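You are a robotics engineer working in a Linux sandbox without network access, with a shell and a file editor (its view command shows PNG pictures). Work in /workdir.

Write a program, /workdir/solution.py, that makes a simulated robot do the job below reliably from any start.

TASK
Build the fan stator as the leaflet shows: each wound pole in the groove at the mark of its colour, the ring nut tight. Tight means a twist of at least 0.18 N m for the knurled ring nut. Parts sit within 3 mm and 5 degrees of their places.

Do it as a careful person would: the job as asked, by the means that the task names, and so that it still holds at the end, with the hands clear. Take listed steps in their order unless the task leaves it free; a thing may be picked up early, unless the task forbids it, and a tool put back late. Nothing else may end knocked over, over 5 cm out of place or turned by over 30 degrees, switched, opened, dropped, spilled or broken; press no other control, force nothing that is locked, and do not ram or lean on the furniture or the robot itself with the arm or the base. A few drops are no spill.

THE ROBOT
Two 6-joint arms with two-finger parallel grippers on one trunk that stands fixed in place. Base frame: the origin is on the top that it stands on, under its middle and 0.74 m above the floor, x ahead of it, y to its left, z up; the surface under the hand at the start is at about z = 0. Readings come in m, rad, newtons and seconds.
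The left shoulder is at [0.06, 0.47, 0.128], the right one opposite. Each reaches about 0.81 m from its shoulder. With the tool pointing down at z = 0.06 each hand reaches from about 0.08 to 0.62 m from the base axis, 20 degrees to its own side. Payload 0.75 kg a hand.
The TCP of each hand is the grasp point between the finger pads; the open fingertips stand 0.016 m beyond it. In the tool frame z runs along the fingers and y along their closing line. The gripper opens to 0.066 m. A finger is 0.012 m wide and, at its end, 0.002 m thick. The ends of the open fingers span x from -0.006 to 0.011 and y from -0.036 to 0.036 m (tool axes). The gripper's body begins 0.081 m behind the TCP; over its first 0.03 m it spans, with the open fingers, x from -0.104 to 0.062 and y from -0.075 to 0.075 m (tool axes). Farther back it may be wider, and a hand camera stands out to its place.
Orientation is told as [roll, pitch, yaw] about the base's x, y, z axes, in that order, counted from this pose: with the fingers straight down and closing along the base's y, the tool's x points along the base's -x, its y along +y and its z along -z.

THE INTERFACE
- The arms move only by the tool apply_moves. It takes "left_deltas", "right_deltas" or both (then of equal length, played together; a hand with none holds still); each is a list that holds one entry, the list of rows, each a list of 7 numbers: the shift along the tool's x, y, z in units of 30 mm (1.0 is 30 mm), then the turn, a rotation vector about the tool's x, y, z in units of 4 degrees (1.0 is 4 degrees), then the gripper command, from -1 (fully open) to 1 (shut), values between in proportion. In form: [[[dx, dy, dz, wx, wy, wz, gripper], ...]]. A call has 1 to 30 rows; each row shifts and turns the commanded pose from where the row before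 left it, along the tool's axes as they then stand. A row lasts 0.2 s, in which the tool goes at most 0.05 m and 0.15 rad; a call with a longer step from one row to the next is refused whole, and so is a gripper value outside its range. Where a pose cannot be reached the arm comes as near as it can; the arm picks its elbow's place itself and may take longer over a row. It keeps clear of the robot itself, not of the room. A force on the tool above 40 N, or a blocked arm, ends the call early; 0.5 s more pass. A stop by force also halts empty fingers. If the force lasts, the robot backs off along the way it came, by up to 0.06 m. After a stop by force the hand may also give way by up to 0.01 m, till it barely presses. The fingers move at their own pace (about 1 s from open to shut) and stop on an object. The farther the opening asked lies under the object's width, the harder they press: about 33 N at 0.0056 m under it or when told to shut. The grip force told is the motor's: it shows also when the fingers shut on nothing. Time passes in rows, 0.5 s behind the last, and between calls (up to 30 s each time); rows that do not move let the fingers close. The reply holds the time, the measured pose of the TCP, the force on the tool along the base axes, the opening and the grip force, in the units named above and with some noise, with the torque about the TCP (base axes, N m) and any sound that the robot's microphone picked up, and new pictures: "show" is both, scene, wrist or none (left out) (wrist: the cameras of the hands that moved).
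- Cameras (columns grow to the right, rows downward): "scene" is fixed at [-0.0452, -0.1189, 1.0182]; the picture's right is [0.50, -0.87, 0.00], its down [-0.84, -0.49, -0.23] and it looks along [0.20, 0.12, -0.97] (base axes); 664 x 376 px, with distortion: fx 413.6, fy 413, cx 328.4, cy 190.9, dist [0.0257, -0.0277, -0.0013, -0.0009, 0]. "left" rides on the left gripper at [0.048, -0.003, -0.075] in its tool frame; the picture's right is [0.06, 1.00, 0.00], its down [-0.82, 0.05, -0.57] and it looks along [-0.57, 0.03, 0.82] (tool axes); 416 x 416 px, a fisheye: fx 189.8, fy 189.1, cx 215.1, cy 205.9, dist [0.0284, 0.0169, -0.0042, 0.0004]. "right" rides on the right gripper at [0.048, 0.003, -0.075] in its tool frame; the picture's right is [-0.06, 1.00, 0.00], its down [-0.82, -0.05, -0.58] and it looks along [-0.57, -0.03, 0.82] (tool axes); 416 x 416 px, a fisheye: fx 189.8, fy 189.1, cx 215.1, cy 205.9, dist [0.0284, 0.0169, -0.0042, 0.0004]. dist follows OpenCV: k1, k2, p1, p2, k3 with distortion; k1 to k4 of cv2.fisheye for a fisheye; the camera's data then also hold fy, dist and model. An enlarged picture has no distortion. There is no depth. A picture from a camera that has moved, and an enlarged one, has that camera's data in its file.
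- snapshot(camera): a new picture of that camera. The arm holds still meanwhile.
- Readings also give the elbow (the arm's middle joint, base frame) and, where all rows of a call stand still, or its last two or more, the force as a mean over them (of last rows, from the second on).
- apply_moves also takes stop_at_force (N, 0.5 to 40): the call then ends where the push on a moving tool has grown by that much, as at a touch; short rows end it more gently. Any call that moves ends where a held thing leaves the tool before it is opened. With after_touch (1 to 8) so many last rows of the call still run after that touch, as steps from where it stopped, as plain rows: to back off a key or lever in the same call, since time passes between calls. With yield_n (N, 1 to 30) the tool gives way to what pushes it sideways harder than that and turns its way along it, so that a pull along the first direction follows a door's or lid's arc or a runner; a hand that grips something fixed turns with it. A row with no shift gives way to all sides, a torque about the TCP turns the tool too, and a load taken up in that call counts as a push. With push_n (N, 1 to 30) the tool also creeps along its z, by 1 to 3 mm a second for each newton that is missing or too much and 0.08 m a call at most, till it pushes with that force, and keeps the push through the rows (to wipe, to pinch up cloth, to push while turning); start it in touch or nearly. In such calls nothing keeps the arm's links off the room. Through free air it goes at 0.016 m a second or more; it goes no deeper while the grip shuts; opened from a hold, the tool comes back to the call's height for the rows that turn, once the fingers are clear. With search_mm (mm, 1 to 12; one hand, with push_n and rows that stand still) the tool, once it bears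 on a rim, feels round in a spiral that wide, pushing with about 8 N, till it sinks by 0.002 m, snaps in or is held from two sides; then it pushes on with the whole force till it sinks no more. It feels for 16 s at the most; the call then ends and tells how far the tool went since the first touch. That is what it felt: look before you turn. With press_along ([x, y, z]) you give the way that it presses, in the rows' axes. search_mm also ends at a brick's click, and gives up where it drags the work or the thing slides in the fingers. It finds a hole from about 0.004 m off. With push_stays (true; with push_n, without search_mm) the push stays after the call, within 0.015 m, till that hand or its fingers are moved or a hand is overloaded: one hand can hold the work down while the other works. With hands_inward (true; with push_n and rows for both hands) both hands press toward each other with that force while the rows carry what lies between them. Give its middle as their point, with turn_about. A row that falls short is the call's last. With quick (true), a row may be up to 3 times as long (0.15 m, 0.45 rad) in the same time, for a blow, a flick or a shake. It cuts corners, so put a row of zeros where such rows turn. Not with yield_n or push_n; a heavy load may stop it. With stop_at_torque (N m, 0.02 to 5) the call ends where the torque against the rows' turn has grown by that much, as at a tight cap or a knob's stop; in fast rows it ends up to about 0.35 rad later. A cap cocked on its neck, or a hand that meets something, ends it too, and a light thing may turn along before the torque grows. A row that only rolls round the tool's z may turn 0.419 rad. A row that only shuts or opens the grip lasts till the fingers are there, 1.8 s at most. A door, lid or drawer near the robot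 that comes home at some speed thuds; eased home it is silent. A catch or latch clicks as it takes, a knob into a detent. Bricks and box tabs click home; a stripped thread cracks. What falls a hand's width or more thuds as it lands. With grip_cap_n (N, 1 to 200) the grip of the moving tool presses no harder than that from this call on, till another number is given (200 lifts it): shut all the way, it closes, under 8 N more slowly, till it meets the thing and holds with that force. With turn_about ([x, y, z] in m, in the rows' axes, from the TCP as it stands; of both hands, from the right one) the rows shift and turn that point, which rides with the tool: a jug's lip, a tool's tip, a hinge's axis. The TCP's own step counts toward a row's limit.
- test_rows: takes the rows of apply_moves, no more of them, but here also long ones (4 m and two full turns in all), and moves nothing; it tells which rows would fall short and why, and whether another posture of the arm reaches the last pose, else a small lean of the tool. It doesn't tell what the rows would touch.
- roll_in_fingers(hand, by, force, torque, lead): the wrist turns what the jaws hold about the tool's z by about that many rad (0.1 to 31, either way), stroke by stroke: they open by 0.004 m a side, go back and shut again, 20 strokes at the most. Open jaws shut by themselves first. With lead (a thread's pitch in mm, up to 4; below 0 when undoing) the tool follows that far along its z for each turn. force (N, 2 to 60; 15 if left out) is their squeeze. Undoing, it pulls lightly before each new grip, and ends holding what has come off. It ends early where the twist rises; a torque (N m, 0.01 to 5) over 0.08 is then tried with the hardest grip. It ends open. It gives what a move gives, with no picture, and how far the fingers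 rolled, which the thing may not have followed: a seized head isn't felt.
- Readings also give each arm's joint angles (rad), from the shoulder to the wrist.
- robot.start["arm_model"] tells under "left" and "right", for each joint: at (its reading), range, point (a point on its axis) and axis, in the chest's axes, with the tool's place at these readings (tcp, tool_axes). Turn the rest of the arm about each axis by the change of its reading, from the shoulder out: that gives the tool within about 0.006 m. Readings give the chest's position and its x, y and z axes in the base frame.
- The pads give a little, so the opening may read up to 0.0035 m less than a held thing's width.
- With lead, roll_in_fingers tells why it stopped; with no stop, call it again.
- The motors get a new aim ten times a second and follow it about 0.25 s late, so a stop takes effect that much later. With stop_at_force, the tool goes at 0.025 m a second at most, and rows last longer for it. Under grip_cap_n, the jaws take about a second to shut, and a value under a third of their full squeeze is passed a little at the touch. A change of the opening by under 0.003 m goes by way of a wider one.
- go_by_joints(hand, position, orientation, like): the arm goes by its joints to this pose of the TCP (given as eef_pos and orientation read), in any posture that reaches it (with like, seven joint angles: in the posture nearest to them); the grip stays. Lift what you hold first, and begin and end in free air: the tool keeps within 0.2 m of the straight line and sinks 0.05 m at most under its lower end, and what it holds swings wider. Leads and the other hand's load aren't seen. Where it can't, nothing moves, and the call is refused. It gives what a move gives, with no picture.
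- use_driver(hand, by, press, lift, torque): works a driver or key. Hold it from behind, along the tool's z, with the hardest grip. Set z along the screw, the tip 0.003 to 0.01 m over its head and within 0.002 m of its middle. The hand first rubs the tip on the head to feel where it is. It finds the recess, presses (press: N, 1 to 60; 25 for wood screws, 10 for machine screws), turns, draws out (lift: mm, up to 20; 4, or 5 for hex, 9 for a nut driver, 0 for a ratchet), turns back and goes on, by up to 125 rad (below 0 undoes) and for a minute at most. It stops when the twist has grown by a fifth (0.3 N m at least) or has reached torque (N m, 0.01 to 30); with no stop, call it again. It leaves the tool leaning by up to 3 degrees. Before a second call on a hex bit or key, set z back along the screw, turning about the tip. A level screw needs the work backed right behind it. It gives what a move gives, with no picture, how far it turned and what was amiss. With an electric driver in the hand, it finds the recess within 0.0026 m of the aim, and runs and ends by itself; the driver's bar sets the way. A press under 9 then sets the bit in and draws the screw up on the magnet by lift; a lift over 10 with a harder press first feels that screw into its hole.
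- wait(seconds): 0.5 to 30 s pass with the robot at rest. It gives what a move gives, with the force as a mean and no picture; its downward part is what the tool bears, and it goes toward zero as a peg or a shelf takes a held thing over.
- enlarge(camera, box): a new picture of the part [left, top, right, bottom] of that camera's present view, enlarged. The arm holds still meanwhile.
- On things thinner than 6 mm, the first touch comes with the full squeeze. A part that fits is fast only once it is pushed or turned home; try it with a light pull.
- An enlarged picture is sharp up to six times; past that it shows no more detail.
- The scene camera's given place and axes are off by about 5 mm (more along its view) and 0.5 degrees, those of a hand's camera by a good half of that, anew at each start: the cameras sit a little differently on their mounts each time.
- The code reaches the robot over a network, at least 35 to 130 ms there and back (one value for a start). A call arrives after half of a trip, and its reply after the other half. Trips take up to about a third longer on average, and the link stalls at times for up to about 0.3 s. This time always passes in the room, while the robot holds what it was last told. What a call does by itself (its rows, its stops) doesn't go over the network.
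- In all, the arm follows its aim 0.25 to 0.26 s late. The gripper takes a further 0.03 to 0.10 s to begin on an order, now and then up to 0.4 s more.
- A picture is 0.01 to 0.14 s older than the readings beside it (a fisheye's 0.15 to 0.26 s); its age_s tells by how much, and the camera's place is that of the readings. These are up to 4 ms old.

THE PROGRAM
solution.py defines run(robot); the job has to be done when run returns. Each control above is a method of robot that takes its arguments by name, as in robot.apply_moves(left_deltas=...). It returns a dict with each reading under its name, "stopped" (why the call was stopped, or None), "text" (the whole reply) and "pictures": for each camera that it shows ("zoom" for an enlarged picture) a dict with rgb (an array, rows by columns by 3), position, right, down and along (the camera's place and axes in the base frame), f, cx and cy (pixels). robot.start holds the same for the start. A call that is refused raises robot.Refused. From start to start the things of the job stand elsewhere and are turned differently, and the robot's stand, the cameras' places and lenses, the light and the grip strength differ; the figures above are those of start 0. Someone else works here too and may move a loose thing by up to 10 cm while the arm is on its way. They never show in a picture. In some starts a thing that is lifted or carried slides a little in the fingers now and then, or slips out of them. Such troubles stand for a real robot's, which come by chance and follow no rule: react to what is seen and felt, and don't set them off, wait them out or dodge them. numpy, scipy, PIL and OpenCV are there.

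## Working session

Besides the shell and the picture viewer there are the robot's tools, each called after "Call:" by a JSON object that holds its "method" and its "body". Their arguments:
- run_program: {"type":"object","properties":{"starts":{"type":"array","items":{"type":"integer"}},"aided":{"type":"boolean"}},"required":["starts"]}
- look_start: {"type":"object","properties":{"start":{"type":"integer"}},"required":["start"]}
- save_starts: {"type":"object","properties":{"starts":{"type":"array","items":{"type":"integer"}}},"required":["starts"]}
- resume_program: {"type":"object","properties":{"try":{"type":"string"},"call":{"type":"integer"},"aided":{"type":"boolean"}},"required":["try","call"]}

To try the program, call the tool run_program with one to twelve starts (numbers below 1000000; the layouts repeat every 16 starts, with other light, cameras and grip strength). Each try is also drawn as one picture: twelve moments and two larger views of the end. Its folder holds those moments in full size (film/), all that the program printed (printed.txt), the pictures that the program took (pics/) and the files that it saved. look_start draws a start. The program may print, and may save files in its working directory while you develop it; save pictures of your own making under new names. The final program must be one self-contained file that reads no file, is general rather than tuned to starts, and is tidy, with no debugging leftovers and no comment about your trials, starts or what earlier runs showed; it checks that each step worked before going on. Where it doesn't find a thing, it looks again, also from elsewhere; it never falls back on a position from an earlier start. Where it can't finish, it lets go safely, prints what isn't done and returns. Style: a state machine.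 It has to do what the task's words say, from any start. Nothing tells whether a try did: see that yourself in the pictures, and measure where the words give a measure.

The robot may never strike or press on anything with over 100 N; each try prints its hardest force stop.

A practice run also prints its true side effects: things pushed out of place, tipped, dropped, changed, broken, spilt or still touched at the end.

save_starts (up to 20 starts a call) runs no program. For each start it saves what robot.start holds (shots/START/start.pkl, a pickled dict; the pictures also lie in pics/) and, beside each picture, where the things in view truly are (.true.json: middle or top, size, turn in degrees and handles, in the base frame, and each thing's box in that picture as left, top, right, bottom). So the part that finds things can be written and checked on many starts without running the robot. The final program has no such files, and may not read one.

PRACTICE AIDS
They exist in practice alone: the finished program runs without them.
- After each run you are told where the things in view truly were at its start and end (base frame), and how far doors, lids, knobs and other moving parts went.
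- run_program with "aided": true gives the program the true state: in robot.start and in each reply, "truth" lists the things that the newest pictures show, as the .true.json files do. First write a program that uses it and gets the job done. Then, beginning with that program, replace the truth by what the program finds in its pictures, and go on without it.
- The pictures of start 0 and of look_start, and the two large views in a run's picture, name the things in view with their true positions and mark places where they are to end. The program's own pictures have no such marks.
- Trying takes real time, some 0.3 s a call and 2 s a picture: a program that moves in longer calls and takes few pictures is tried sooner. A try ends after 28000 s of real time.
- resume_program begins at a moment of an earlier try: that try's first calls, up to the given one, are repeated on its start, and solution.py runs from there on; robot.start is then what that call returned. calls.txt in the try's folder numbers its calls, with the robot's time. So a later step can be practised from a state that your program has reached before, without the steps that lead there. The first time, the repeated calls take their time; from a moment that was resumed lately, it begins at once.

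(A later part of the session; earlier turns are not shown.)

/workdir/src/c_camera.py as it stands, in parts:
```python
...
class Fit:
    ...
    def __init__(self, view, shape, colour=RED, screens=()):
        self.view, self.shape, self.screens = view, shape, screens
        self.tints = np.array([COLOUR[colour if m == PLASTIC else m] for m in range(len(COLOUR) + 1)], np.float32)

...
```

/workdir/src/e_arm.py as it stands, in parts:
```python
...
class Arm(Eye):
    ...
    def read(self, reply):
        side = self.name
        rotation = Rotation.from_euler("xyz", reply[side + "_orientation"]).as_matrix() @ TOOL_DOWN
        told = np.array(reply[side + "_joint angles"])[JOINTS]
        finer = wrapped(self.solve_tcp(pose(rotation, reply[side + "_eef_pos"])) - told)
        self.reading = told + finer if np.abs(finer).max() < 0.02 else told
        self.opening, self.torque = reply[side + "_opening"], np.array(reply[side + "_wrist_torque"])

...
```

```bash
cd /workdir && cat src/h_lookout.py src/m_job.py dev/drive.py dev/off.py dev/lib.py dev/harness.py dev/t_round.py dev/t1.py
```

```text
# ---------------------------------------------------------------- keeping the map true

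class Lookout:
    """Looks through the cameras and enters what they show in the map."""

    def __init__(self, bench):
        self.bench, self.poles = bench, PoleFinder()

    def screens(self, eye, point, but=None):
        """What may hide the surroundings of the point from the camera."""
        to_camera = inverse(eye.camera)
        return eye.screens() + [(part.shape, to_camera @ part.frame) for part in self.bench.parts
                                if part is not but and norm(part.middle - point) < 0.11]

    def sight_hub(self, eye):
        """The hub's pose in the camera's frame, or None; it may be some centimetres from where the map has it."""
        view = eye.close_up(self.bench.hub[:3, 3], 0.09)
        frame = view and hub_by_marks(view, inverse(view.frame) @ self.bench.hub)
        if frame is None:
            return None
        fit = Fit(view, HUB, screens=self.screens(eye, self.bench.hub[:3, 3]))
        frame = fit.refine(frame)
        return frame if fit.quality > 0.3 and (view.frame @ frame)[2, 2] > np.cos(12 * DEG) else None

    def search_hub(self, eye):
        """Finds the hub anywhere in the middle of the bench; returns whether it did."""
        before = self.bench.hub
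        view = eye.close_up(before[:3, 3], 0.24)
        if view is None:
            return False
        guess = guess_hub(view, before[:3, 3])
        self.bench.move_hub(max((guess @ pose(turn(Z * 120 * DEG * k)) for k in range(3)), key=lambda f: f[:, 0] @ before[:, 0]))
        seen = self.sight_hub(eye)
        if seen is None:
            self.bench.move_hub(before)
            return False
        hub, lens = eye.camera @ seen, eye.camera[:3, 3]
        foot = lens + (hub[:3, 3] - lens) * lens[2] / (lens[2] - hub[2, 3])
        self.bench.move_hub(pose(swing(hub[:3, 2], Z) @ hub[:3, :3], foot))
        return True

    def track_hub(self, eye, view):
        """Corrects the hub's pose from a close picture; returns whether the hub is about where it was."""
        fit = Fit(view, HUB, screens=self.screens(eye, self.bench.hub[:3, 3]))
        frame = fit.slide(inverse(view.frame) @ self.bench.hub, 7 * MM)
        frame = fit.refine(frame, (9, 6, 4, 3, 2, 2), (0.004, 0.02))
        if fit.quality > 0.35:
            self.bench.move_hub(view.frame @ frame)
        return fit.quality > 0.35

    def track(self, eye, part, view=None):
        """Corrects a part's pose from a close picture; returns whether the part is about where it was."""
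        view = view or eye.close_up(part.middle, part.shape.radius + 6 * MM)
        if view is None:
            return False
        fit = Fit(view, part.shape, part.kind, self.screens(eye, part.middle, part))
        frame = inverse(view.frame) @ part.frame
        scale = view.focus[0] / norm(apply(frame, part.shape.centre)) * MM
        frame = fit.refine(fit.slide(frame, 6 * MM), np.maximum(np.array([2, 1.5, 1.1, 0.8, 0.55, 0.4, 0.35]) * scale, 1.5))
        if fit.quality > 0.27:
            part.frame = view.frame @ frame
        return fit.quality > 0.27

    def examine(self, eye, kind, point, known=None):
        """The pose of a part of this kind that lies near the point, or None."""
        view = eye.close_up(point, SHAPES[kind].radius + 12 * MM)
        if view is None:
            return None
        if kind in MARKS:
            frame, score = self.poles.find(view, kind, point, known)
            convincing = score > 0.8
        else:
            frame, score = find_round(view, SHAPES[kind], point, known)
            convincing = score > 0.28
        return frame if convincing and -0.015 < apply(frame, SHAPES[kind].corners)[:, 2].min() < 0.075 else None

    def strays(self, view, kind, reach):
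        """Places on the bench where the picture has this kind's colour and the map has nothing."""
        bench, lens = self.bench, view.frame[:3, 3]
        mask = np.uint8((view.share(kind) > 0.5) & (norm(view.chroma) > 0.095))
        known = [apply(part.frame, part.shape.centre + (part.shape.corners - part.shape.centre) * 1.2) for part in bench.parts]
        known += [apply(bench.hub, mark + raster(3, 12 * MM).reshape(-1, 3)) for mark in MARK_PLACES]
        for corners in known:
            if apply(inverse(view.frame), corners)[:, 2].min() > 0:
                cv2.fillConvexPoly(mask, cv2.convexHull(view.project(corners).round().astype(np.int32)), 0)
        _, _, stats, middles = cv2.connectedComponentsWithStats(cv2.morphologyEx(mask, cv2.MORPH_CLOSE, np.ones((3, 3))))
        places = []
        for area, pixel in sorted(zip(stats[1:, cv2.CC_STAT_AREA], middles[1:]), key=lambda blob: -blob[0])[:60]:
            ray = view.ray(pixel)
            distance = (SHAPES[kind].centre[2] + 4 * MM - lens[2]) / min(ray[2], -1e-3)
            point = lens + distance * ray
            to_leaflet = inverse(bench.leaflet)
            printed = LEAFLET.cast(apply(to_leaflet, lens), (to_leaflet[:3, :3] @ ray)[None])[0][0] < distance + 0.04
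            if (distance < reach and 70 < area * (distance / view.focus[0] / MM) ** 2 < 4000 and not printed
                    and (np.abs(point - bench.middle)[:2] < (0.36, 0.62)).all()):
                places.append(point)
        return places

    def look(self, eye, reach=0.45):
        """Takes a wide picture and examines whatever the map doesn't explain."""
        view, parts = eye.snapshot(), self.bench.parts
        if isinstance(eye, Arm):
            self.bench.paint(view)
        for kind in SHAPES:
            tried = []
            for point in self.strays(view, kind, reach):
                if any(norm((point - other)[:2]) < 28 * MM for other in tried + [part.middle for part in parts]):
                    continue
                tried.append(point)
                frame = self.examine(eye, kind, point)
                if frame is not None:
                    self.enter(view, Part(kind, frame))
        return view

    def enter(self, view, new):
        """Adds a part; where that makes one too many, the one that has left its place goes."""
        parts = self.bench.parts
        if any(norm(part.middle - new.middle) < 20 * MM for part in parts):
            return
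        alike = [part for part in parts if part.kind == new.kind]
        if len(alike) == LEAFLET_STEPS.count(new.kind):
            share = view.share(new.kind)

            def presence(part):
                pixels = view.project(part.middle + raster(12, 3 * MM))
                return sample(share, pixels).mean() + 0.1 * (1 - view.inside(pixels).mean()) + 0.3 * norm(part.middle - new.middle)

            parts.remove(min(alike, key=presence))
        parts.append(new)

    def missing(self):
        kinds = [part.kind for part in self.bench.parts]
        return [kind for kind in SHAPES if kinds.count(kind) < LEAFLET_STEPS.count(kind)]
# ---------------------------------------------------------------- the job

# Yaw (degrees), height, set-back (m) and tilt (degrees) of the left hand over the hub while its camera is calibrated.
CALIBRATION_VIEWS = [(-60, 0.145, 0.04, 0), (10, 0.175, 0.06, -12), (90, 0.125, 0.0, 0), (-140, 0.125, 0.06, 12),
                     (-205, 0.135, 0.0, 8), (-100, 0.15, 0.07, -20), (40, 0.13, -0.03, 15), (-20, 0.12, 0.0, -20)]
# Places that the survey looks at, from the middle of the bench and mirrored for the right side.
SURVEY_PLACES = [(0.10, 0.25), (-0.13, 0.20), (0.0, 0.40), (-0.1, 0.0), (0.22, 0.35), (-0.25, 0.3), (0.05, 0.1)]


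class Job:
    """A state machine: each state is a method that returns the next state, or None at the end."""

    def __init__(self, robot):
        self.robot, self.scene = robot, Eye(robot, "scene")
        self.arms = [Arm(robot, side) for side in ("left", "right")]
        self.bench = Bench(self.arms, shift(0.25 * X))
        self.lookout = Lookout(self.bench)
        self.chance = np.random.default_rng(0)
        self.busy = list(self.arms)

    # ------------------------------------------------------------ moves

    def reach(self, arm, frames, costs=0.0):
        """Takes the arm to the nearest of these tool frames that it can get to; returns whether there was one."""
        joints = arm.solve(np.array(frames))
        costs = np.where(arm.allows(joints), costs + np.abs(joints - arm.joints) @ (1, 1, 1, 0.4, 0.4, 0.25), np.inf)
        order = np.argsort(costs)[:min(60, np.isfinite(costs).sum())]
        if len(order):
            order = order[self.bench.clearance(arm, joints[order], WIDEST, arm.load and arm.load.part, floor=0.05) > 0.01]
        return any(self.travel(arm, joints[index]) for index in order[:3])

    def travel(self, arm, joints):
        way = self.bench.route(arm, joints)
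        if way:
            arm.follow(way)
        return bool(way)

    def park(self, arm):
        places = [tool_down(yaw * DEG, (0.34, arm.outward * y, 0.19)) for y in (0.42, 0.36) for yaw in range(-180, 180, 45)]
        parked = self.reach(arm, places, np.repeat([0, 1], 8))
        if parked and arm in self.busy:
            self.busy.remove(arm)
        return parked

    def take_turn(self, arm):
        """Clears the middle of the bench for this arm."""
        for other in self.busy[:]:
            if other is not arm and other in self.arms:
                self.park(other)
        if arm not in self.busy:
            self.busy.append(arm)

    def overlook(self, arm, point, distance, whim=0.0):
        """Aims the hand's camera at the point from above; the whim makes it pick another side each time."""
        sight = arm.mount[:3, :3] @ (0, -np.sin(15 * DEG), np.cos(15 * DEG))
        focus = shift(arm.tips - arm.mount[:3, 3] - distance * sight)
        tilts = np.array([20, 5, 35, -10])
        frames = [tool_down(yaw * DEG, point) @ pose(turn(Y * tilt * DEG)) @ focus for yaw in range(0, 360, 20) for tilt in tilts]
        self.take_turn(arm)
        return self.reach(arm, frames, np.tile(np.abs(tilts - 20) / 30, 18) + whim * self.chance.random(len(frames)))

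    def nearest_arm(self, point):
        return min(self.arms, key=lambda arm: norm(arm.shoulder - point))

    # ------------------------------------------------------------ getting to know the place

    def find_hub(self):
        right = self.arms[1]
        for arm in self.arms:
            arm.synchronise()
        found = self.lookout.search_hub(self.scene)
        for attempt in range(4):
            if not found:
                self.bench.middle[1] = -0.1
                self.overlook(right, self.bench.hub[:3, 3] - 0.05 * Y * attempt, 0.33, attempt)
                found = self.lookout.search_hub(right) or self.lookout.search_hub(self.scene)
        if not found:
            return self.give_up("the hub stand was not found")
        self.bench.middle = self.bench.hub[:3, 3].copy()
        self.bench.leaflet = shift(self.bench.middle + 0.15 * X)
        return self.clear_arms

    def clear_arms(self):
        for arm in self.arms[::-1] + self.arms[1:]:
            if arm in self.busy:
                self.park(arm)
        for arm in self.busy:
            print(f"The {arm.name} arm has no room to unfold and stays where it is.")
        self.arms = [arm for arm in self.arms if arm not in self.busy]
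        return self.calibrate if self.arms else self.give_up("no arm can move")

    def calibrate(self):
        calibration = Calibration(self.bench.arms, self.bench.hub)
        for arm in self.arms:
            self.take_turn(arm)
            count, tips_found = 0, False
            for yaw, height, back, tilt in CALIBRATION_VIEWS:
                yaw = yaw * arm.outward * DEG
                view = tool_down(yaw, self.bench.hub[:3, 3] + height * Z - back * heading(yaw)) @ pose(turn(Y * tilt * DEG))
                if count == 5 or not self.reach(arm, [view]):
                    continue
                seen = self.lookout.sight_hub(arm)
                if seen is not None:
                    calibration.add(arm, seen)
                    self.bench.hub = calibration.hub
                    count += 1
                if count >= 4:
                    tips_found = tips_found or arm.find_fingertips()
                    self.bench.paint(arm.snapshot())
            if count < 3:
                return self.give_up(f"the {arm.name} camera could not be calibrated")
        self.bench.middle = self.bench.hub[:3, 3].copy()
        self.bench.outline_fixtures()
        return self.survey

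    def survey(self):
        for number, (x, y) in enumerate(SURVEY_PLACES):
            if number >= 2 and not self.lookout.missing():
                break
            for side in (-1, 1) if number % 2 == 0 else (1, -1):
                point = self.bench.middle + (x, side * y, 0)
                arm = self.nearest_arm(point)
                if self.overlook(arm, point, 0.3):
                    self.lookout.look(arm)
        self.bench.outline_fixtures()
        return None

    def give_up(self, reason):
        print("Not finished:", reason)
        return None


def run(robot):
    job = Job(robot)
    state = job.find_hub
    while state:
        state = state()
"""dev only: runs the Job with logging and checkpoints"""
import lib, traceback, builtins, functools
from lib import *
from harness import *
R = None
def r1(v, k=1e3, n=1): return np.round(np.asarray(v) * k, n)
def wrap(cls, name, after):
    f = getattr(cls, name)
    @functools.wraps(f)
    def g(*a, **k):
        t = time.process_time(); out = f(*a, **k)
        try: after(out, time.process_time() - t, *a, **k)
        except Exception: R.p('logerr', traceback.format_exc())
        return out
    setattr(cls, name, g)
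LAST = {}
def near_truth(p, kind):
    key = {RED: 'red w', YELLOW: 'yellow w', BLUE: 'blue w', COPPER: 'conn', BRASS: 'nut'}[kind]
    T = [t for t in getattr(R, 'last_truth', []) if key in t['name']]
    if not T: return ''
    t = min(T, key=lambda t: norm(p - t['centre'])); return 'true-err %s tilt %s' % (r1(p - t['centre'], 1e3, 0), t['tilt'])
def pic(name, im): cv2.imwrite('z%03d_%s.jpg' % (R.n, name), im, [1, 90])
def hooks():
    wrap(Fit, 'refine', lambda o, t, s, *a, **k: LAST.update(fit=s, frame=o))
    wrap(Eye, 'close_up', lambda o, t, *a, **k: LAST.update(view=o))
    wrap(PoleFinder, 'find', lambda o, t, *a, **k: LAST.update(score=o[1], found=o[0]))
    fr = lib.find_round
    def find_round(*a, **k):
        o = fr(*a, **k); LAST.update(score=o[1], found=o[0]); return o
    lib.find_round = find_round
    def ex(o, t, s, eye, kind, point, known=None):
        v = LAST['view']
        if v is None: return R.p('  examine no view', NAMES[kind], r1(point, 1e3, 0))
        f = LAST['found']; c = point if f is None else apply(f, SHAPES[kind].centre)
        R.p('  examine', eye.name, NAMES[kind], 'OK' if o is not None else 'no', '%.2f' % LAST['score'], r1(c, 1e3, 0), '' if f is None else ('up', r1(f[2, :3], 1, 2), 'low', r1(apply(f, SHAPES[kind].corners)[:, 2].min())), near_truth(c, kind), 'cpu %.1f' % t)
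        if f is not None: pic('ex', overlay(Fit(v, SHAPES[kind], kind), inverse(v.frame) @ f, 1))
    wrap(Lookout, 'examine', ex)
    def tr(o, t, s, eye, part, view=None):
        F = LAST['fit']; R.p('  track', NAMES[part.kind], o, '%.2f' % F.quality, r1(part.middle), 'up', r1(part.frame[2, :3], 1, 2), near_truth(part.middle, part.kind)); pic('tr', overlay(F, LAST['frame'], 1))
    wrap(Lookout, 'track', tr)
    def th(o, t, s, eye, view):
        F = LAST['fit']; R.p('  track hub', o, '%.2f' % F.quality, r1(s.bench.hub[:3, 3])); pic('hub', overlay(F, LAST['frame'], 1, col=(255, 0, 255)))
    wrap(Lookout, 'track_hub', th)
    wrap(Lookout, 'sight_hub', lambda o, t, s, eye: R.p('  sight hub', eye.name, o is not None and r1((eye.camera @ o)[:3, 3]), '%.2f' % LAST['fit'].quality if 'fit' in LAST else ''))
    wrap(Arm, 'find_fingertips', lambda o, t, s: R.p('  tips', s.name, o, r1(s.tips), '%.2f' % LAST['fit'].quality))
    wrap(Bench, 'outline_fixtures', lambda o, t, s: R.p('  fixtures', o, [(r1(f[:2, 3], 1e3, 0), round(np.arctan2(f[1, 0], f[0, 0]) / DEG)) for f in [s.leaflet, s.hub @ s.plate] + s.boards], 'cpu %.1f' % t))
    wrap(Bench, 'route', lambda o, t, s, arm, goal: (o is None or len(o) > 1 or t > .5) and R.p('  route', arm.name, o and len(o), 'cpu %.1f' % t))
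    def fo(o, t, s, path, stride=.045, free=True):
        R.motion.append(('follow', s.name, s.joints, s.reading - s.command, s.joints - np.array(path)[-1], s.bias.copy(), stride, free))
    wrap(Arm, 'follow', fo)
    def la(o, t, s, goal, tolerance=0):
        e = s.tool[:3, 3] - goal[:3, 3]
        if norm(e) > .002: R.p('  land err', r1(e), 'bias', r1(s.bias, 1e3, 0))
    wrap(Arm, 'land', la)
    def pl(o, t, s, rows, **k):
        txt = R.log[-1][2]['text']; x = [l for l in txt.split('\n') if not l.startswith(('t:', 'left_', 'right_', 'chest', 'left joints', 'right joints'))]
        if x or k: R.p('  play', s.name, {a: b for a, b in k.items() if a != 'press_along'}, x, 'tool', r1(s.tool[:3, 3]), 'op', s.opening, 'T', s.torque[2])
    wrap(Arm, 'play', pl)
def dump(job, state, name):
    eyes = job.bench.arms + [job.scene]; poles = job.lookout.poles
    for e in eyes + [job]: e.robot = None
    job.lookout.poles = None
    pickle.dump((R.n, job, state and state.__name__), open(name, 'wb'))
    for e in eyes + [job]: e.robot = R
    job.lookout.poles = poles
def run(robot, resume=None, stop=None):
    global R
    R = Logged(robot); R.motion = []; hooks(); lib.print = lambda *a: (R.p('PRINT', *a), builtins.print(*a))
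    try:
        if resume:
            R.base, job, name = pickle.load(open(resume, 'rb')); job.lookout.poles = PoleFinder(); state = getattr(job, name) if name else job.choose
            for e in job.bench.arms + [job.scene, job]: e.robot = R
        else:
            job = Job(R); state = job.find_hub
        while state:
            R.p('STATE', state.__name__, 'real %.0f' % (time.time() - R.t0))
            if state.__name__ in ('choose', 'screw'): dump(job, state, 'ck%04d.pkl' % R.n)
            if stop and stop(job, state): break
            state = job.step(state) if hasattr(job, 'step') else state()
        dump(job, state, 'end.pkl'); R.p('END real %.0f' % (time.time() - R.t0))
    except Exception:
        R.p(traceback.format_exc()); raise
    finally:
        pickle.dump(R.motion, open('motion.pkl', 'wb'))
from lib import *
import lib
def load(path):
    n, job, name = pickle.load(open(path, 'rb')); return job
def why(bench, arm, q, opening=WIDEST, but=None, floor=0.):
    upper, fore, tcp = arm.links(q); tool = tcp @ shift(arm.tips); local, room = hand_points(opening); hand = apply(tool, local)
    elbow = arm.shoulder + upper @ UPPER_ARM
    pts = np.vstack([hand, arm.shoulder + ELBOW_POINTS @ upper.T, elbow + np.linspace(0.06, 0.26, 5)[:, None] * fore[:, 2]]); room = np.r_[room, np.full(len(ELBOW_POINTS), 8 * MM), np.full(5, .022)]
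    names = {id(v): k for k, v in vars(lib).items() if isinstance(v, Shape)}
    out = [(names[id(s)], s.gap(apply(inverse(f), pts)) - room) for s, f in bench.obstacles(but)] + [('floor', bench.floor_gap(pts - floor * Z) - room)]
    out += [('ownfore', rod_gap(np.where((local[:,2:]>-.17),hand,9), elbow, elbow + .22 * fore[:, 2], .022)), ('ownupper', rod_gap(hand, arm.shoulder, elbow, .045))]
    out = sorted((round(g.min() * 1e3, 1), n, tuple((local[g.argmin()] * 1e3).round().astype(int).tolist()) if g.argmin() < len(local) else 'arm') for n, g in out)[:2]
    return round(bench.clearance(arm, q[None], opening, but, floor=floor)[0] * 1e3, 1), [(float(a), b, c) for a, b, c in out]
import glob, pickle, sys, os, time
for _f in sorted(glob.glob('/workdir/src/[a-y]_*.py')):
    exec(compile(open(_f).read(), _f, 'exec'))
sys.path.insert(0, '/workdir/dev')
from mont import mont
np.set_printoptions(suppress=True, linewidth=200, precision=2)
def overlay(fit, frame, k=1.5, im=None, col=(255, 255, 0), crop=False):
    if im is None: im = cv2.resize((255 * (fit.view.rgb.clip(0, 255) / 255) ** 0.8).astype(np.uint8)[:, :, ::-1], None, fx=k, fy=k, interpolation=cv2.INTER_CUBIC)
    U = fit.edges(frame)[1]
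    for u in U:
        x, y = np.round((u + .5) * k - .5).astype(int); im[y:y + 1, x:x + 1] = col
    if crop and len(U):
        c = ((U.min(0) + U.max(0)) / 2 * k); r = (U.max(0) - U.min(0)).max() * k / 2 + 12
        im = cv2.getRectSubPix(im, (int(2 * r), int(2 * r)), tuple(np.round(c) + .5 * (1 - int(2 * r) % 2)))
    return im
"""dev only: logs calls, pickles checkpoints"""
import pickle, time, cv2, numpy as np
class Logged:
    def __init__(s, robot, base=0):
        s.r = robot; s.start = robot.start; s.Refused = robot.Refused; s.log = []; s.f = open('log.txt', 'w'); s.base = base; s.t = robot.start.get('t', 0); s.truth = {}; s.t0 = time.time(); s.note(robot.start)
    def note(s, r):
        if r.get('truth'): s.last_truth = r['truth']
        for t in r.get('truth') or []: s.truth[(t['name'], tuple(t['centre']))] = t
    def p(s, *a): print('[%d t%.0f]' % (s.n, s.t), *a, file=s.f, flush=True)
    @property
    def n(s): return s.base + len(s.log)
    def __getattr__(s, name):
        if name.startswith('_') or name in ('r', 'last_truth'): raise AttributeError(name)
        def call(**k):
            t = time.time(); r = getattr(s.r, name)(**k); s.t = r.get('t', s.t); s.note(r)
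            s.log.append((name, k, r, time.time() - t)); return r
        return call
    def save(s): pickle.dump((s.start, s.log), open('log.pkl', 'wb'))
def save_view(view, name): cv2.imwrite(name + '.png', (255 * (view.rgb.clip(0, 255) / 255) ** 0.8).astype(np.uint8)[:, :, ::-1])
from lib import *
from plot import plot
ims=[]; P={True:[],False:[]}
for r in sorted(glob.glob('/workdir/runs/016*')):
    for t,v in pickle.load(open(r+'/V.pkl','rb')):
        ring='conn' in t['name']; S=RING if ring else NUT; t0=time.time()
        f,s=find_round(v,S,np.array(t['centre'])); print(r[-7:],t['name'][:4],t['tilt'],'%.2f'%s,np.round((apply(f,S.centre)-t['centre'])*1e3,1),np.round(np.degrees(f[:2,2]),1),'%.2f'%(time.time()-t0))
        ims.append(overlay(Fit(v,S),inverse(v.frame)@f,.8,crop=True))
        rs=np.arange(4,30 if ring else 17,.05); G=np.array([[heading(a)*q*MM+Z*(.01 if ring else .013) for q in rs] for a in np.arange(0,6.28,.05)])
        P[ring].append((rs,sample(v.rgb,v.project(apply(f,G)))[...,0].mean(0)))
mont(ims,8,size=210); a=cv2.imread('/tmp/m.png'); cv2.imwrite('/tmp/m.png',np.vstack([a,np.hstack([plot(P[k],'',a.shape[1]//2,300,line=True) for k in (True,False)])]))
from off import *
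job=load('/workdir/runs/024_start0/end.pkl'); b=job.bench
seen = np.maximum(b.green + b.pale + b.olive, 1e-3)
green = (2 * b.green / seen - 1) * (seen > 1e-3); offset=b.GRID-b.hub[:3,3]
print(b.rectangle(-green, green, (0.12, 0.42), np.arange(-24, 25, 1.5) * DEG, (offset[..., 0] > 0.15) & (norm(offset) < 0.4)))
print(b.rectangle(-green, green, (0.19, 0.42), np.arange(-24, 25, 1.5) * DEG, (offset[..., 0] > 0.15) & (norm(offset) < 0.4)))
```

View /workdir/start0/pics/000_scene.png

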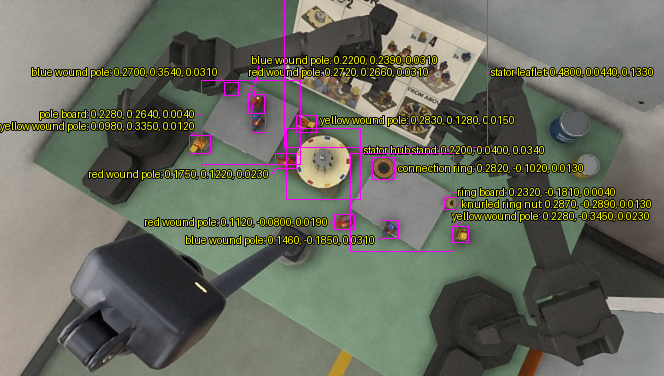

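```bash
cd /workdir && cat runs/024_start0/log.txt | cut -c1-220; ls runs/024_start0; cat dev/layouts.py; cd dev; python layouts.py | cut -c1-260
```

```text
[0 t0] STATE find_hub real 0
[4 t2]   sight hub scene [221.6  52.2  -6.3] 0.59
[4 t2] STATE clear_arms real 3
[6 t7] STATE calibrate real 5
[8 t11]   sight hub left [201.5  45.3   2.3] 0.56
[10 t14]   sight hub left [230.9  42.    0.2] 0.56
[12 t18]   sight hub left [233.1  45.1  -0.7] 0.64
[15 t26]   sight hub left [233.6  47.   -0.6] 0.62
[16 t26]   tips left True [ 3.5 -0.  16.7] 0.70
[19 t29]   sight hub left [232.8  46.9  -0.1] 0.61
[23 t37]   sight hub right [217.3  47.   -4.3] 0.53
[25 t40]   sight hub right [220.5  44.   -1.6] 0.50
[27 t44]   sight hub right [221.9  41.1  -0.5] 0.54
[30 t52]   sight hub right [219.1  40.5   0.2] 0.52
[31 t52]   tips right True [ 3.2  0.1 16.1] 0.65
[34 t56]   sight hub right [219.1  40.5   0.4] 0.54
[35 t56]   fixtures False [(array([370.,  51.]), 0), (array([219.,  41.]), 0), (array([232., 270.]), 94), (array([ 228., -178.]), 86)] cpu 3.3
[35 t56] STATE survey real 46
[38 t65]   examine right red pole no 0.73 [179. 116.  33.] ('up', array([-0.93,  0.02,  0.36]), 'low', np.float64(8.5)) true-err [ 4. -6. 10.] tilt 72 cpu 0.3
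[39 t65]   examine right yellow pole OK 0.82 [ 223. -345.   19.] ('up', array([ 0.  , -0.01,  1.  ]), 'low', np.float64(-3.3)) true-err [-5.  0. -4.] tilt 0 cpu 0.4
[40 t65]   examine right yellow pole OK 1.01 [283. 117.  27.] ('up', array([0.32, 0.93, 0.17]), 'low', np.float64(12.0)) true-err [  0. -11.  12.] tilt 81 cpu 0.7
[41 t65]   examine right blue pole OK 1.05 [ 141. -182.   30.] ('up', array([0.01, 0.02, 1.  ]), 'low', np.float64(6.9)) true-err [-5.  3. -1.] tilt 0 cpu 0.3
[42 t65]   examine right connection ring no 0.28 [278. -96.  11.] ('up', array([-0.15,  0.63,  0.76]), 'low', np.float64(-10.3)) true-err [-4.  6. -2.] tilt 0 cpu 0.6
[43 t65]   examine right ring nut OK 0.50 [ 283. -287.   12.] ('up', array([0.03, 0.51, 0.86]), 'low', np.float64(-1.0)) true-err [-4.  2. -1.] tilt 30 cpu 0.8
[44 t65]   examine right ring nut OK 0.28 [ 287. -102.    6.] ('up', array([ 0.7 , -0.71,  0.13]), 'low', np.float64(-8.6)) true-err [  0. 187.  -7.] tilt 30 cpu 0.8
[48 t73]   examine left red pole OK 1.03 [274. 267.  29.] ('up', array([ 0.01, -0.  ,  1.  ]), 'low', np.float64(6.5)) true-err [ 2.  1. -2.] tilt 0 cpu 0.4
[49 t73]   examine left red pole OK 0.96 [176. 124.  25.] ('up', array([-0.95, -0.05,  0.31]), 'low', np.float64(1.4)) true-err [1. 2. 2.] tilt 72 cpu 0.4
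[50 t73]   examine left yellow pole OK 1.10 [100. 336.  13.] ('up', array([ 0.3 , -0.95,  0.01]), 'low', np.float64(1.2)) true-err [2. 1. 1.] tilt 90 cpu 0.6
[51 t73]   examine left blue pole OK 1.08 [221. 240.  30.] ('up', array([-0.,  0.,  1.]), 'low', np.float64(7.8)) true-err [ 1.  1. -1.] tilt 0 cpu 0.5
[52 t73]   examine left blue pole OK 1.00 [272. 355.  29.] ('up', array([ 0.  , -0.01,  1.  ]), 'low', np.float64(6.7)) true-err [ 2.  1. -2.] tilt 0 cpu 0.4
[55 t79]   examine left connection ring no 0.07 [288. 128.  13.] ('up', array([-0.42, -0.26,  0.87]), 'low', np.float64(-5.2)) true-err [  6. 230.  -0.] tilt 0 cpu 0.5
[56 t79]   examine left ring nut OK 0.29 [293. 131.  12.] ('up', array([-0.45, -0.26,  0.85]), 'low', np.float64(-0.5)) true-err [  6. 420.  -1.] tilt 30 cpu 0.6
[60 t87]   examine right red pole OK 1.09 [110. -78.  21.] ('up', array([-1.  ,  0.07, -0.  ]), 'low', np.float64(1.5)) true-err [-2.  2.  2.] tilt 90 cpu 0.5
[61 t87]   examine right connection ring no 0.21 [ 282. -101.   10.] ('up', array([0.02, 0.  , 1.  ]), 'low', np.float64(4.6)) true-err [-0.  1. -3.] tilt 0 cpu 0.6
[62 t87]   examine right ring nut OK 0.59 [ 283. -289.   12.] ('up', array([0.02, 0.5 , 0.87]), 'low', np.float64(-0.7)) true-err [-4. -0. -1.] tilt 30 cpu 0.8
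[64 t92]   examine no view yellow pole [-129. -345.   27.]
[65 t92]   examine right connection ring no 0.11 [283. -95.   9.] ('up', array([-0.02, -0.01,  1.  ]), 'low', np.float64(3.5)) true-err [ 1.  7. -4.] tilt 0 cpu 0.4
[69 t98]   examine left connection ring no 0.05 [277. 130.   9.] ('up', array([-0.01, -0.5 ,  0.87]), 'low', np.float64(-8.7)) true-err [ -5. 232.  -4.] tilt 0 cpu 0.5
[72 t102]   examine left connection ring no 0.25 [ 278. -105.    9.] ('up', array([ 0.01, -0.01,  1.  ]), 'low', np.float64(3.8)) true-err [-4. -3. -4.] tilt 0 cpu 0.5
[75 t104]   examine left connection ring no 0.22 [ 279. -106.    9.] ('up', array([ 0.02, -0.01,  1.  ]), 'low', np.float64(3.5)) true-err [-3. -4. -4.] tilt 0 cpu 0.5
[82 t117]   examine left connection ring no 0.07 [564. 578.  11.] ('up', array([-0.43, -0.27,  0.86]), 'low', np.float64(-7.5)) true-err [282. 680.  -2.] tilt 0 cpu 0.5
[83 t117]   examine left ring nut no 0.26 [295. 132.  11.] ('up', array([-0.69,  0.7 ,  0.19]), 'low', np.float64(-3.7)) true-err [  8. 421.  -2.] tilt 30 cpu 0.7
[86 t125]   examine left ring nut OK 0.29 [295. 130.  11.] ('up', array([0.02, 0.55, 0.83]), 'low', np.float64(-2.2)) true-err [  8. 419.  -2.] tilt 30 cpu 0.8
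[92 t139]   examine right connection ring OK 0.34 [ 280. -102.   14.] ('up', array([-0.02,  0.01,  1.  ]), 'low', np.float64(8.4)) true-err [-2.  0.  1.] tilt 0 cpu 0.6
[93 t139]   examine right ring nut OK 0.55 [ 282. -289.   12.] ('up', array([0.01, 0.5 , 0.86]), 'low', np.float64(-0.3)) true-err [-5. -0. -1.] tilt 30 cpu 0.8
[96 t148]   fixtures False [(array([370.,  51.]), 0), (array([219.,  41.]), 0), (array([228., 266.]), 92), (array([ 228., -182.]), 86)] cpu 2.5
[96 t148] END real 124
calls.txt
end.pkl
film
film.png
log.txt
motion.pkl
pics
printed.txt
solution.py
z038_ex.jpg
z039_ex.jpg
z040_ex.jpg
z041_ex.jpg
z042_ex.jpg
z043_ex.jpg
z044_ex.jpg
z048_ex.jpg
z049_ex.jpg
z050_ex.jpg
z051_ex.jpg
z052_ex.jpg
z055_ex.jpg
z056_ex.jpg
z060_ex.jpg
z061_ex.jpg
z062_ex.jpg
z065_ex.jpg
z069_ex.jpg
z072_ex.jpg
z075_ex.jpg
z082_ex.jpg
z083_ex.jpg
z086_ex.jpg
z092_ex.jpg
z093_ex.jpg
import json,glob,pickle
import numpy as np
def layout(i):
    T={}
    for f in glob.glob(f'/workdir/shots/{i}/pics/*.true.json')+glob.glob(f'/workdir/shots/{i}/*.true.json'):
        d=json.load(open(f))
        d=d if isinstance(d,list) else d.get('things',d)
        for t in d: T[(t['name'],tuple(t['centre']))]=t
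    return list(T.values())
if __name__=='__main__':
    import matplotlib; matplotlib.use('Agg')Traceback (most recent call last):
  File "/workdir/dev/layouts.py", line 11, in <module>
    import matplotlib; matplotlib.use('Agg')
    ^^^^^^^^^^^^^^^^^
ModuleNotFoundError: No module named 'matplotlib'
```

```bash
cd /workdir/dev && python - <<'E'
import re
s=open('t_round.py').read()
s=s.replace("ring='conn'","v.tint=np.dstack([v.chroma,0.2*v.light[...,0]]); ring='conn'")
open('t_round.py','w').write(s)
E
sed -i 's/range(len(COLOUR) + 1)/range(len(COLOUR) + 1)/' ../src/c_camera.py; python t_round.py
```

```text
_start0 conn 0 0.54 [-9.1  3.1  0.3] [1.1 0. ] 0.70
_start0 conn 0 0.48 [-8.4  1.9  0.6] [0.7 0.5] 0.64
_start0 conn 0 0.54 [-8.2  2.2 -0.1] [0.7 0.5] 0.64
_start0 conn 0 0.41 [-8.   0.8 -0.8] [ 0.6 -0.2] 0.57
_start0 knur 30 0.49 [-7.2  3.4 -1.5] [ -0.4 -29.5] 0.71
_start0 knur 30 0.45 [-7.1  3.7 -1.7] [ -1.2 -29. ] 0.84
_start0 knur 30 0.47 [-7.   3.2 -0.8] [ -1.6 -28.2] 0.93
_start0 knur 30 0.56 [-7.5  0.9 -1.3] [ -0.6 -28.4] 0.79
start13 conn 0 0.52 [0.1 4.  0.7] [ 0.5 -0.3] 0.54
start13 conn 0 0.55 [-0.7  2.8  2. ] [0.2 0.7] 0.55
start13 conn 0 0.49 [-1.   2.8  1. ] [0.6 0.4] 0.73
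start13 conn 0 0.41 [-2.4  2.5  0.8] [ 0.5 -0. ] 0.67
start13 knur 27 0.48 [2.  4.3 0.6] [  3.  -27.6] 0.80
start13 knur 27 0.42 [0.9 5.2 1.3] [  3.5 -26.2] 1.02
start13 knur 27 0.47 [0.9 4.3 1.2] [  3. -26.] 0.97
start13 knur 27 0.59 [-1.5  4.1  1.2] [  3.  -26.8] 0.98
_start6 conn 0 0.58 [-7.7 10.  -3.5] [1.5 0.2] 0.63
_start6 conn 0 0.52 [-9.6  6.8  0.3] [0.5 0.5] 0.68
_start6 conn 0 0.50 [-8.8  7.2 -1.1] [0.7 0.4] 0.80
_start6 conn 0 0.19 [-3.2  1.7 -8.6] [-4.6  0.1] 0.79
_start6 knur 0 0.56 [-6.9  6.8 -2.2] [0.6 1.2] 1.01
_start6 knur 0 0.51 [-7.6  8.  -0.9] [-0.1  1. ] 0.99
_start6 knur 0 0.40 [-7.4  7.8 -3.1] [0.5 1.4] 1.01
_start6 knur 0 0.58 [-8.9  6.2 -0.6] [ 0.4 -0.8] 0.92
```

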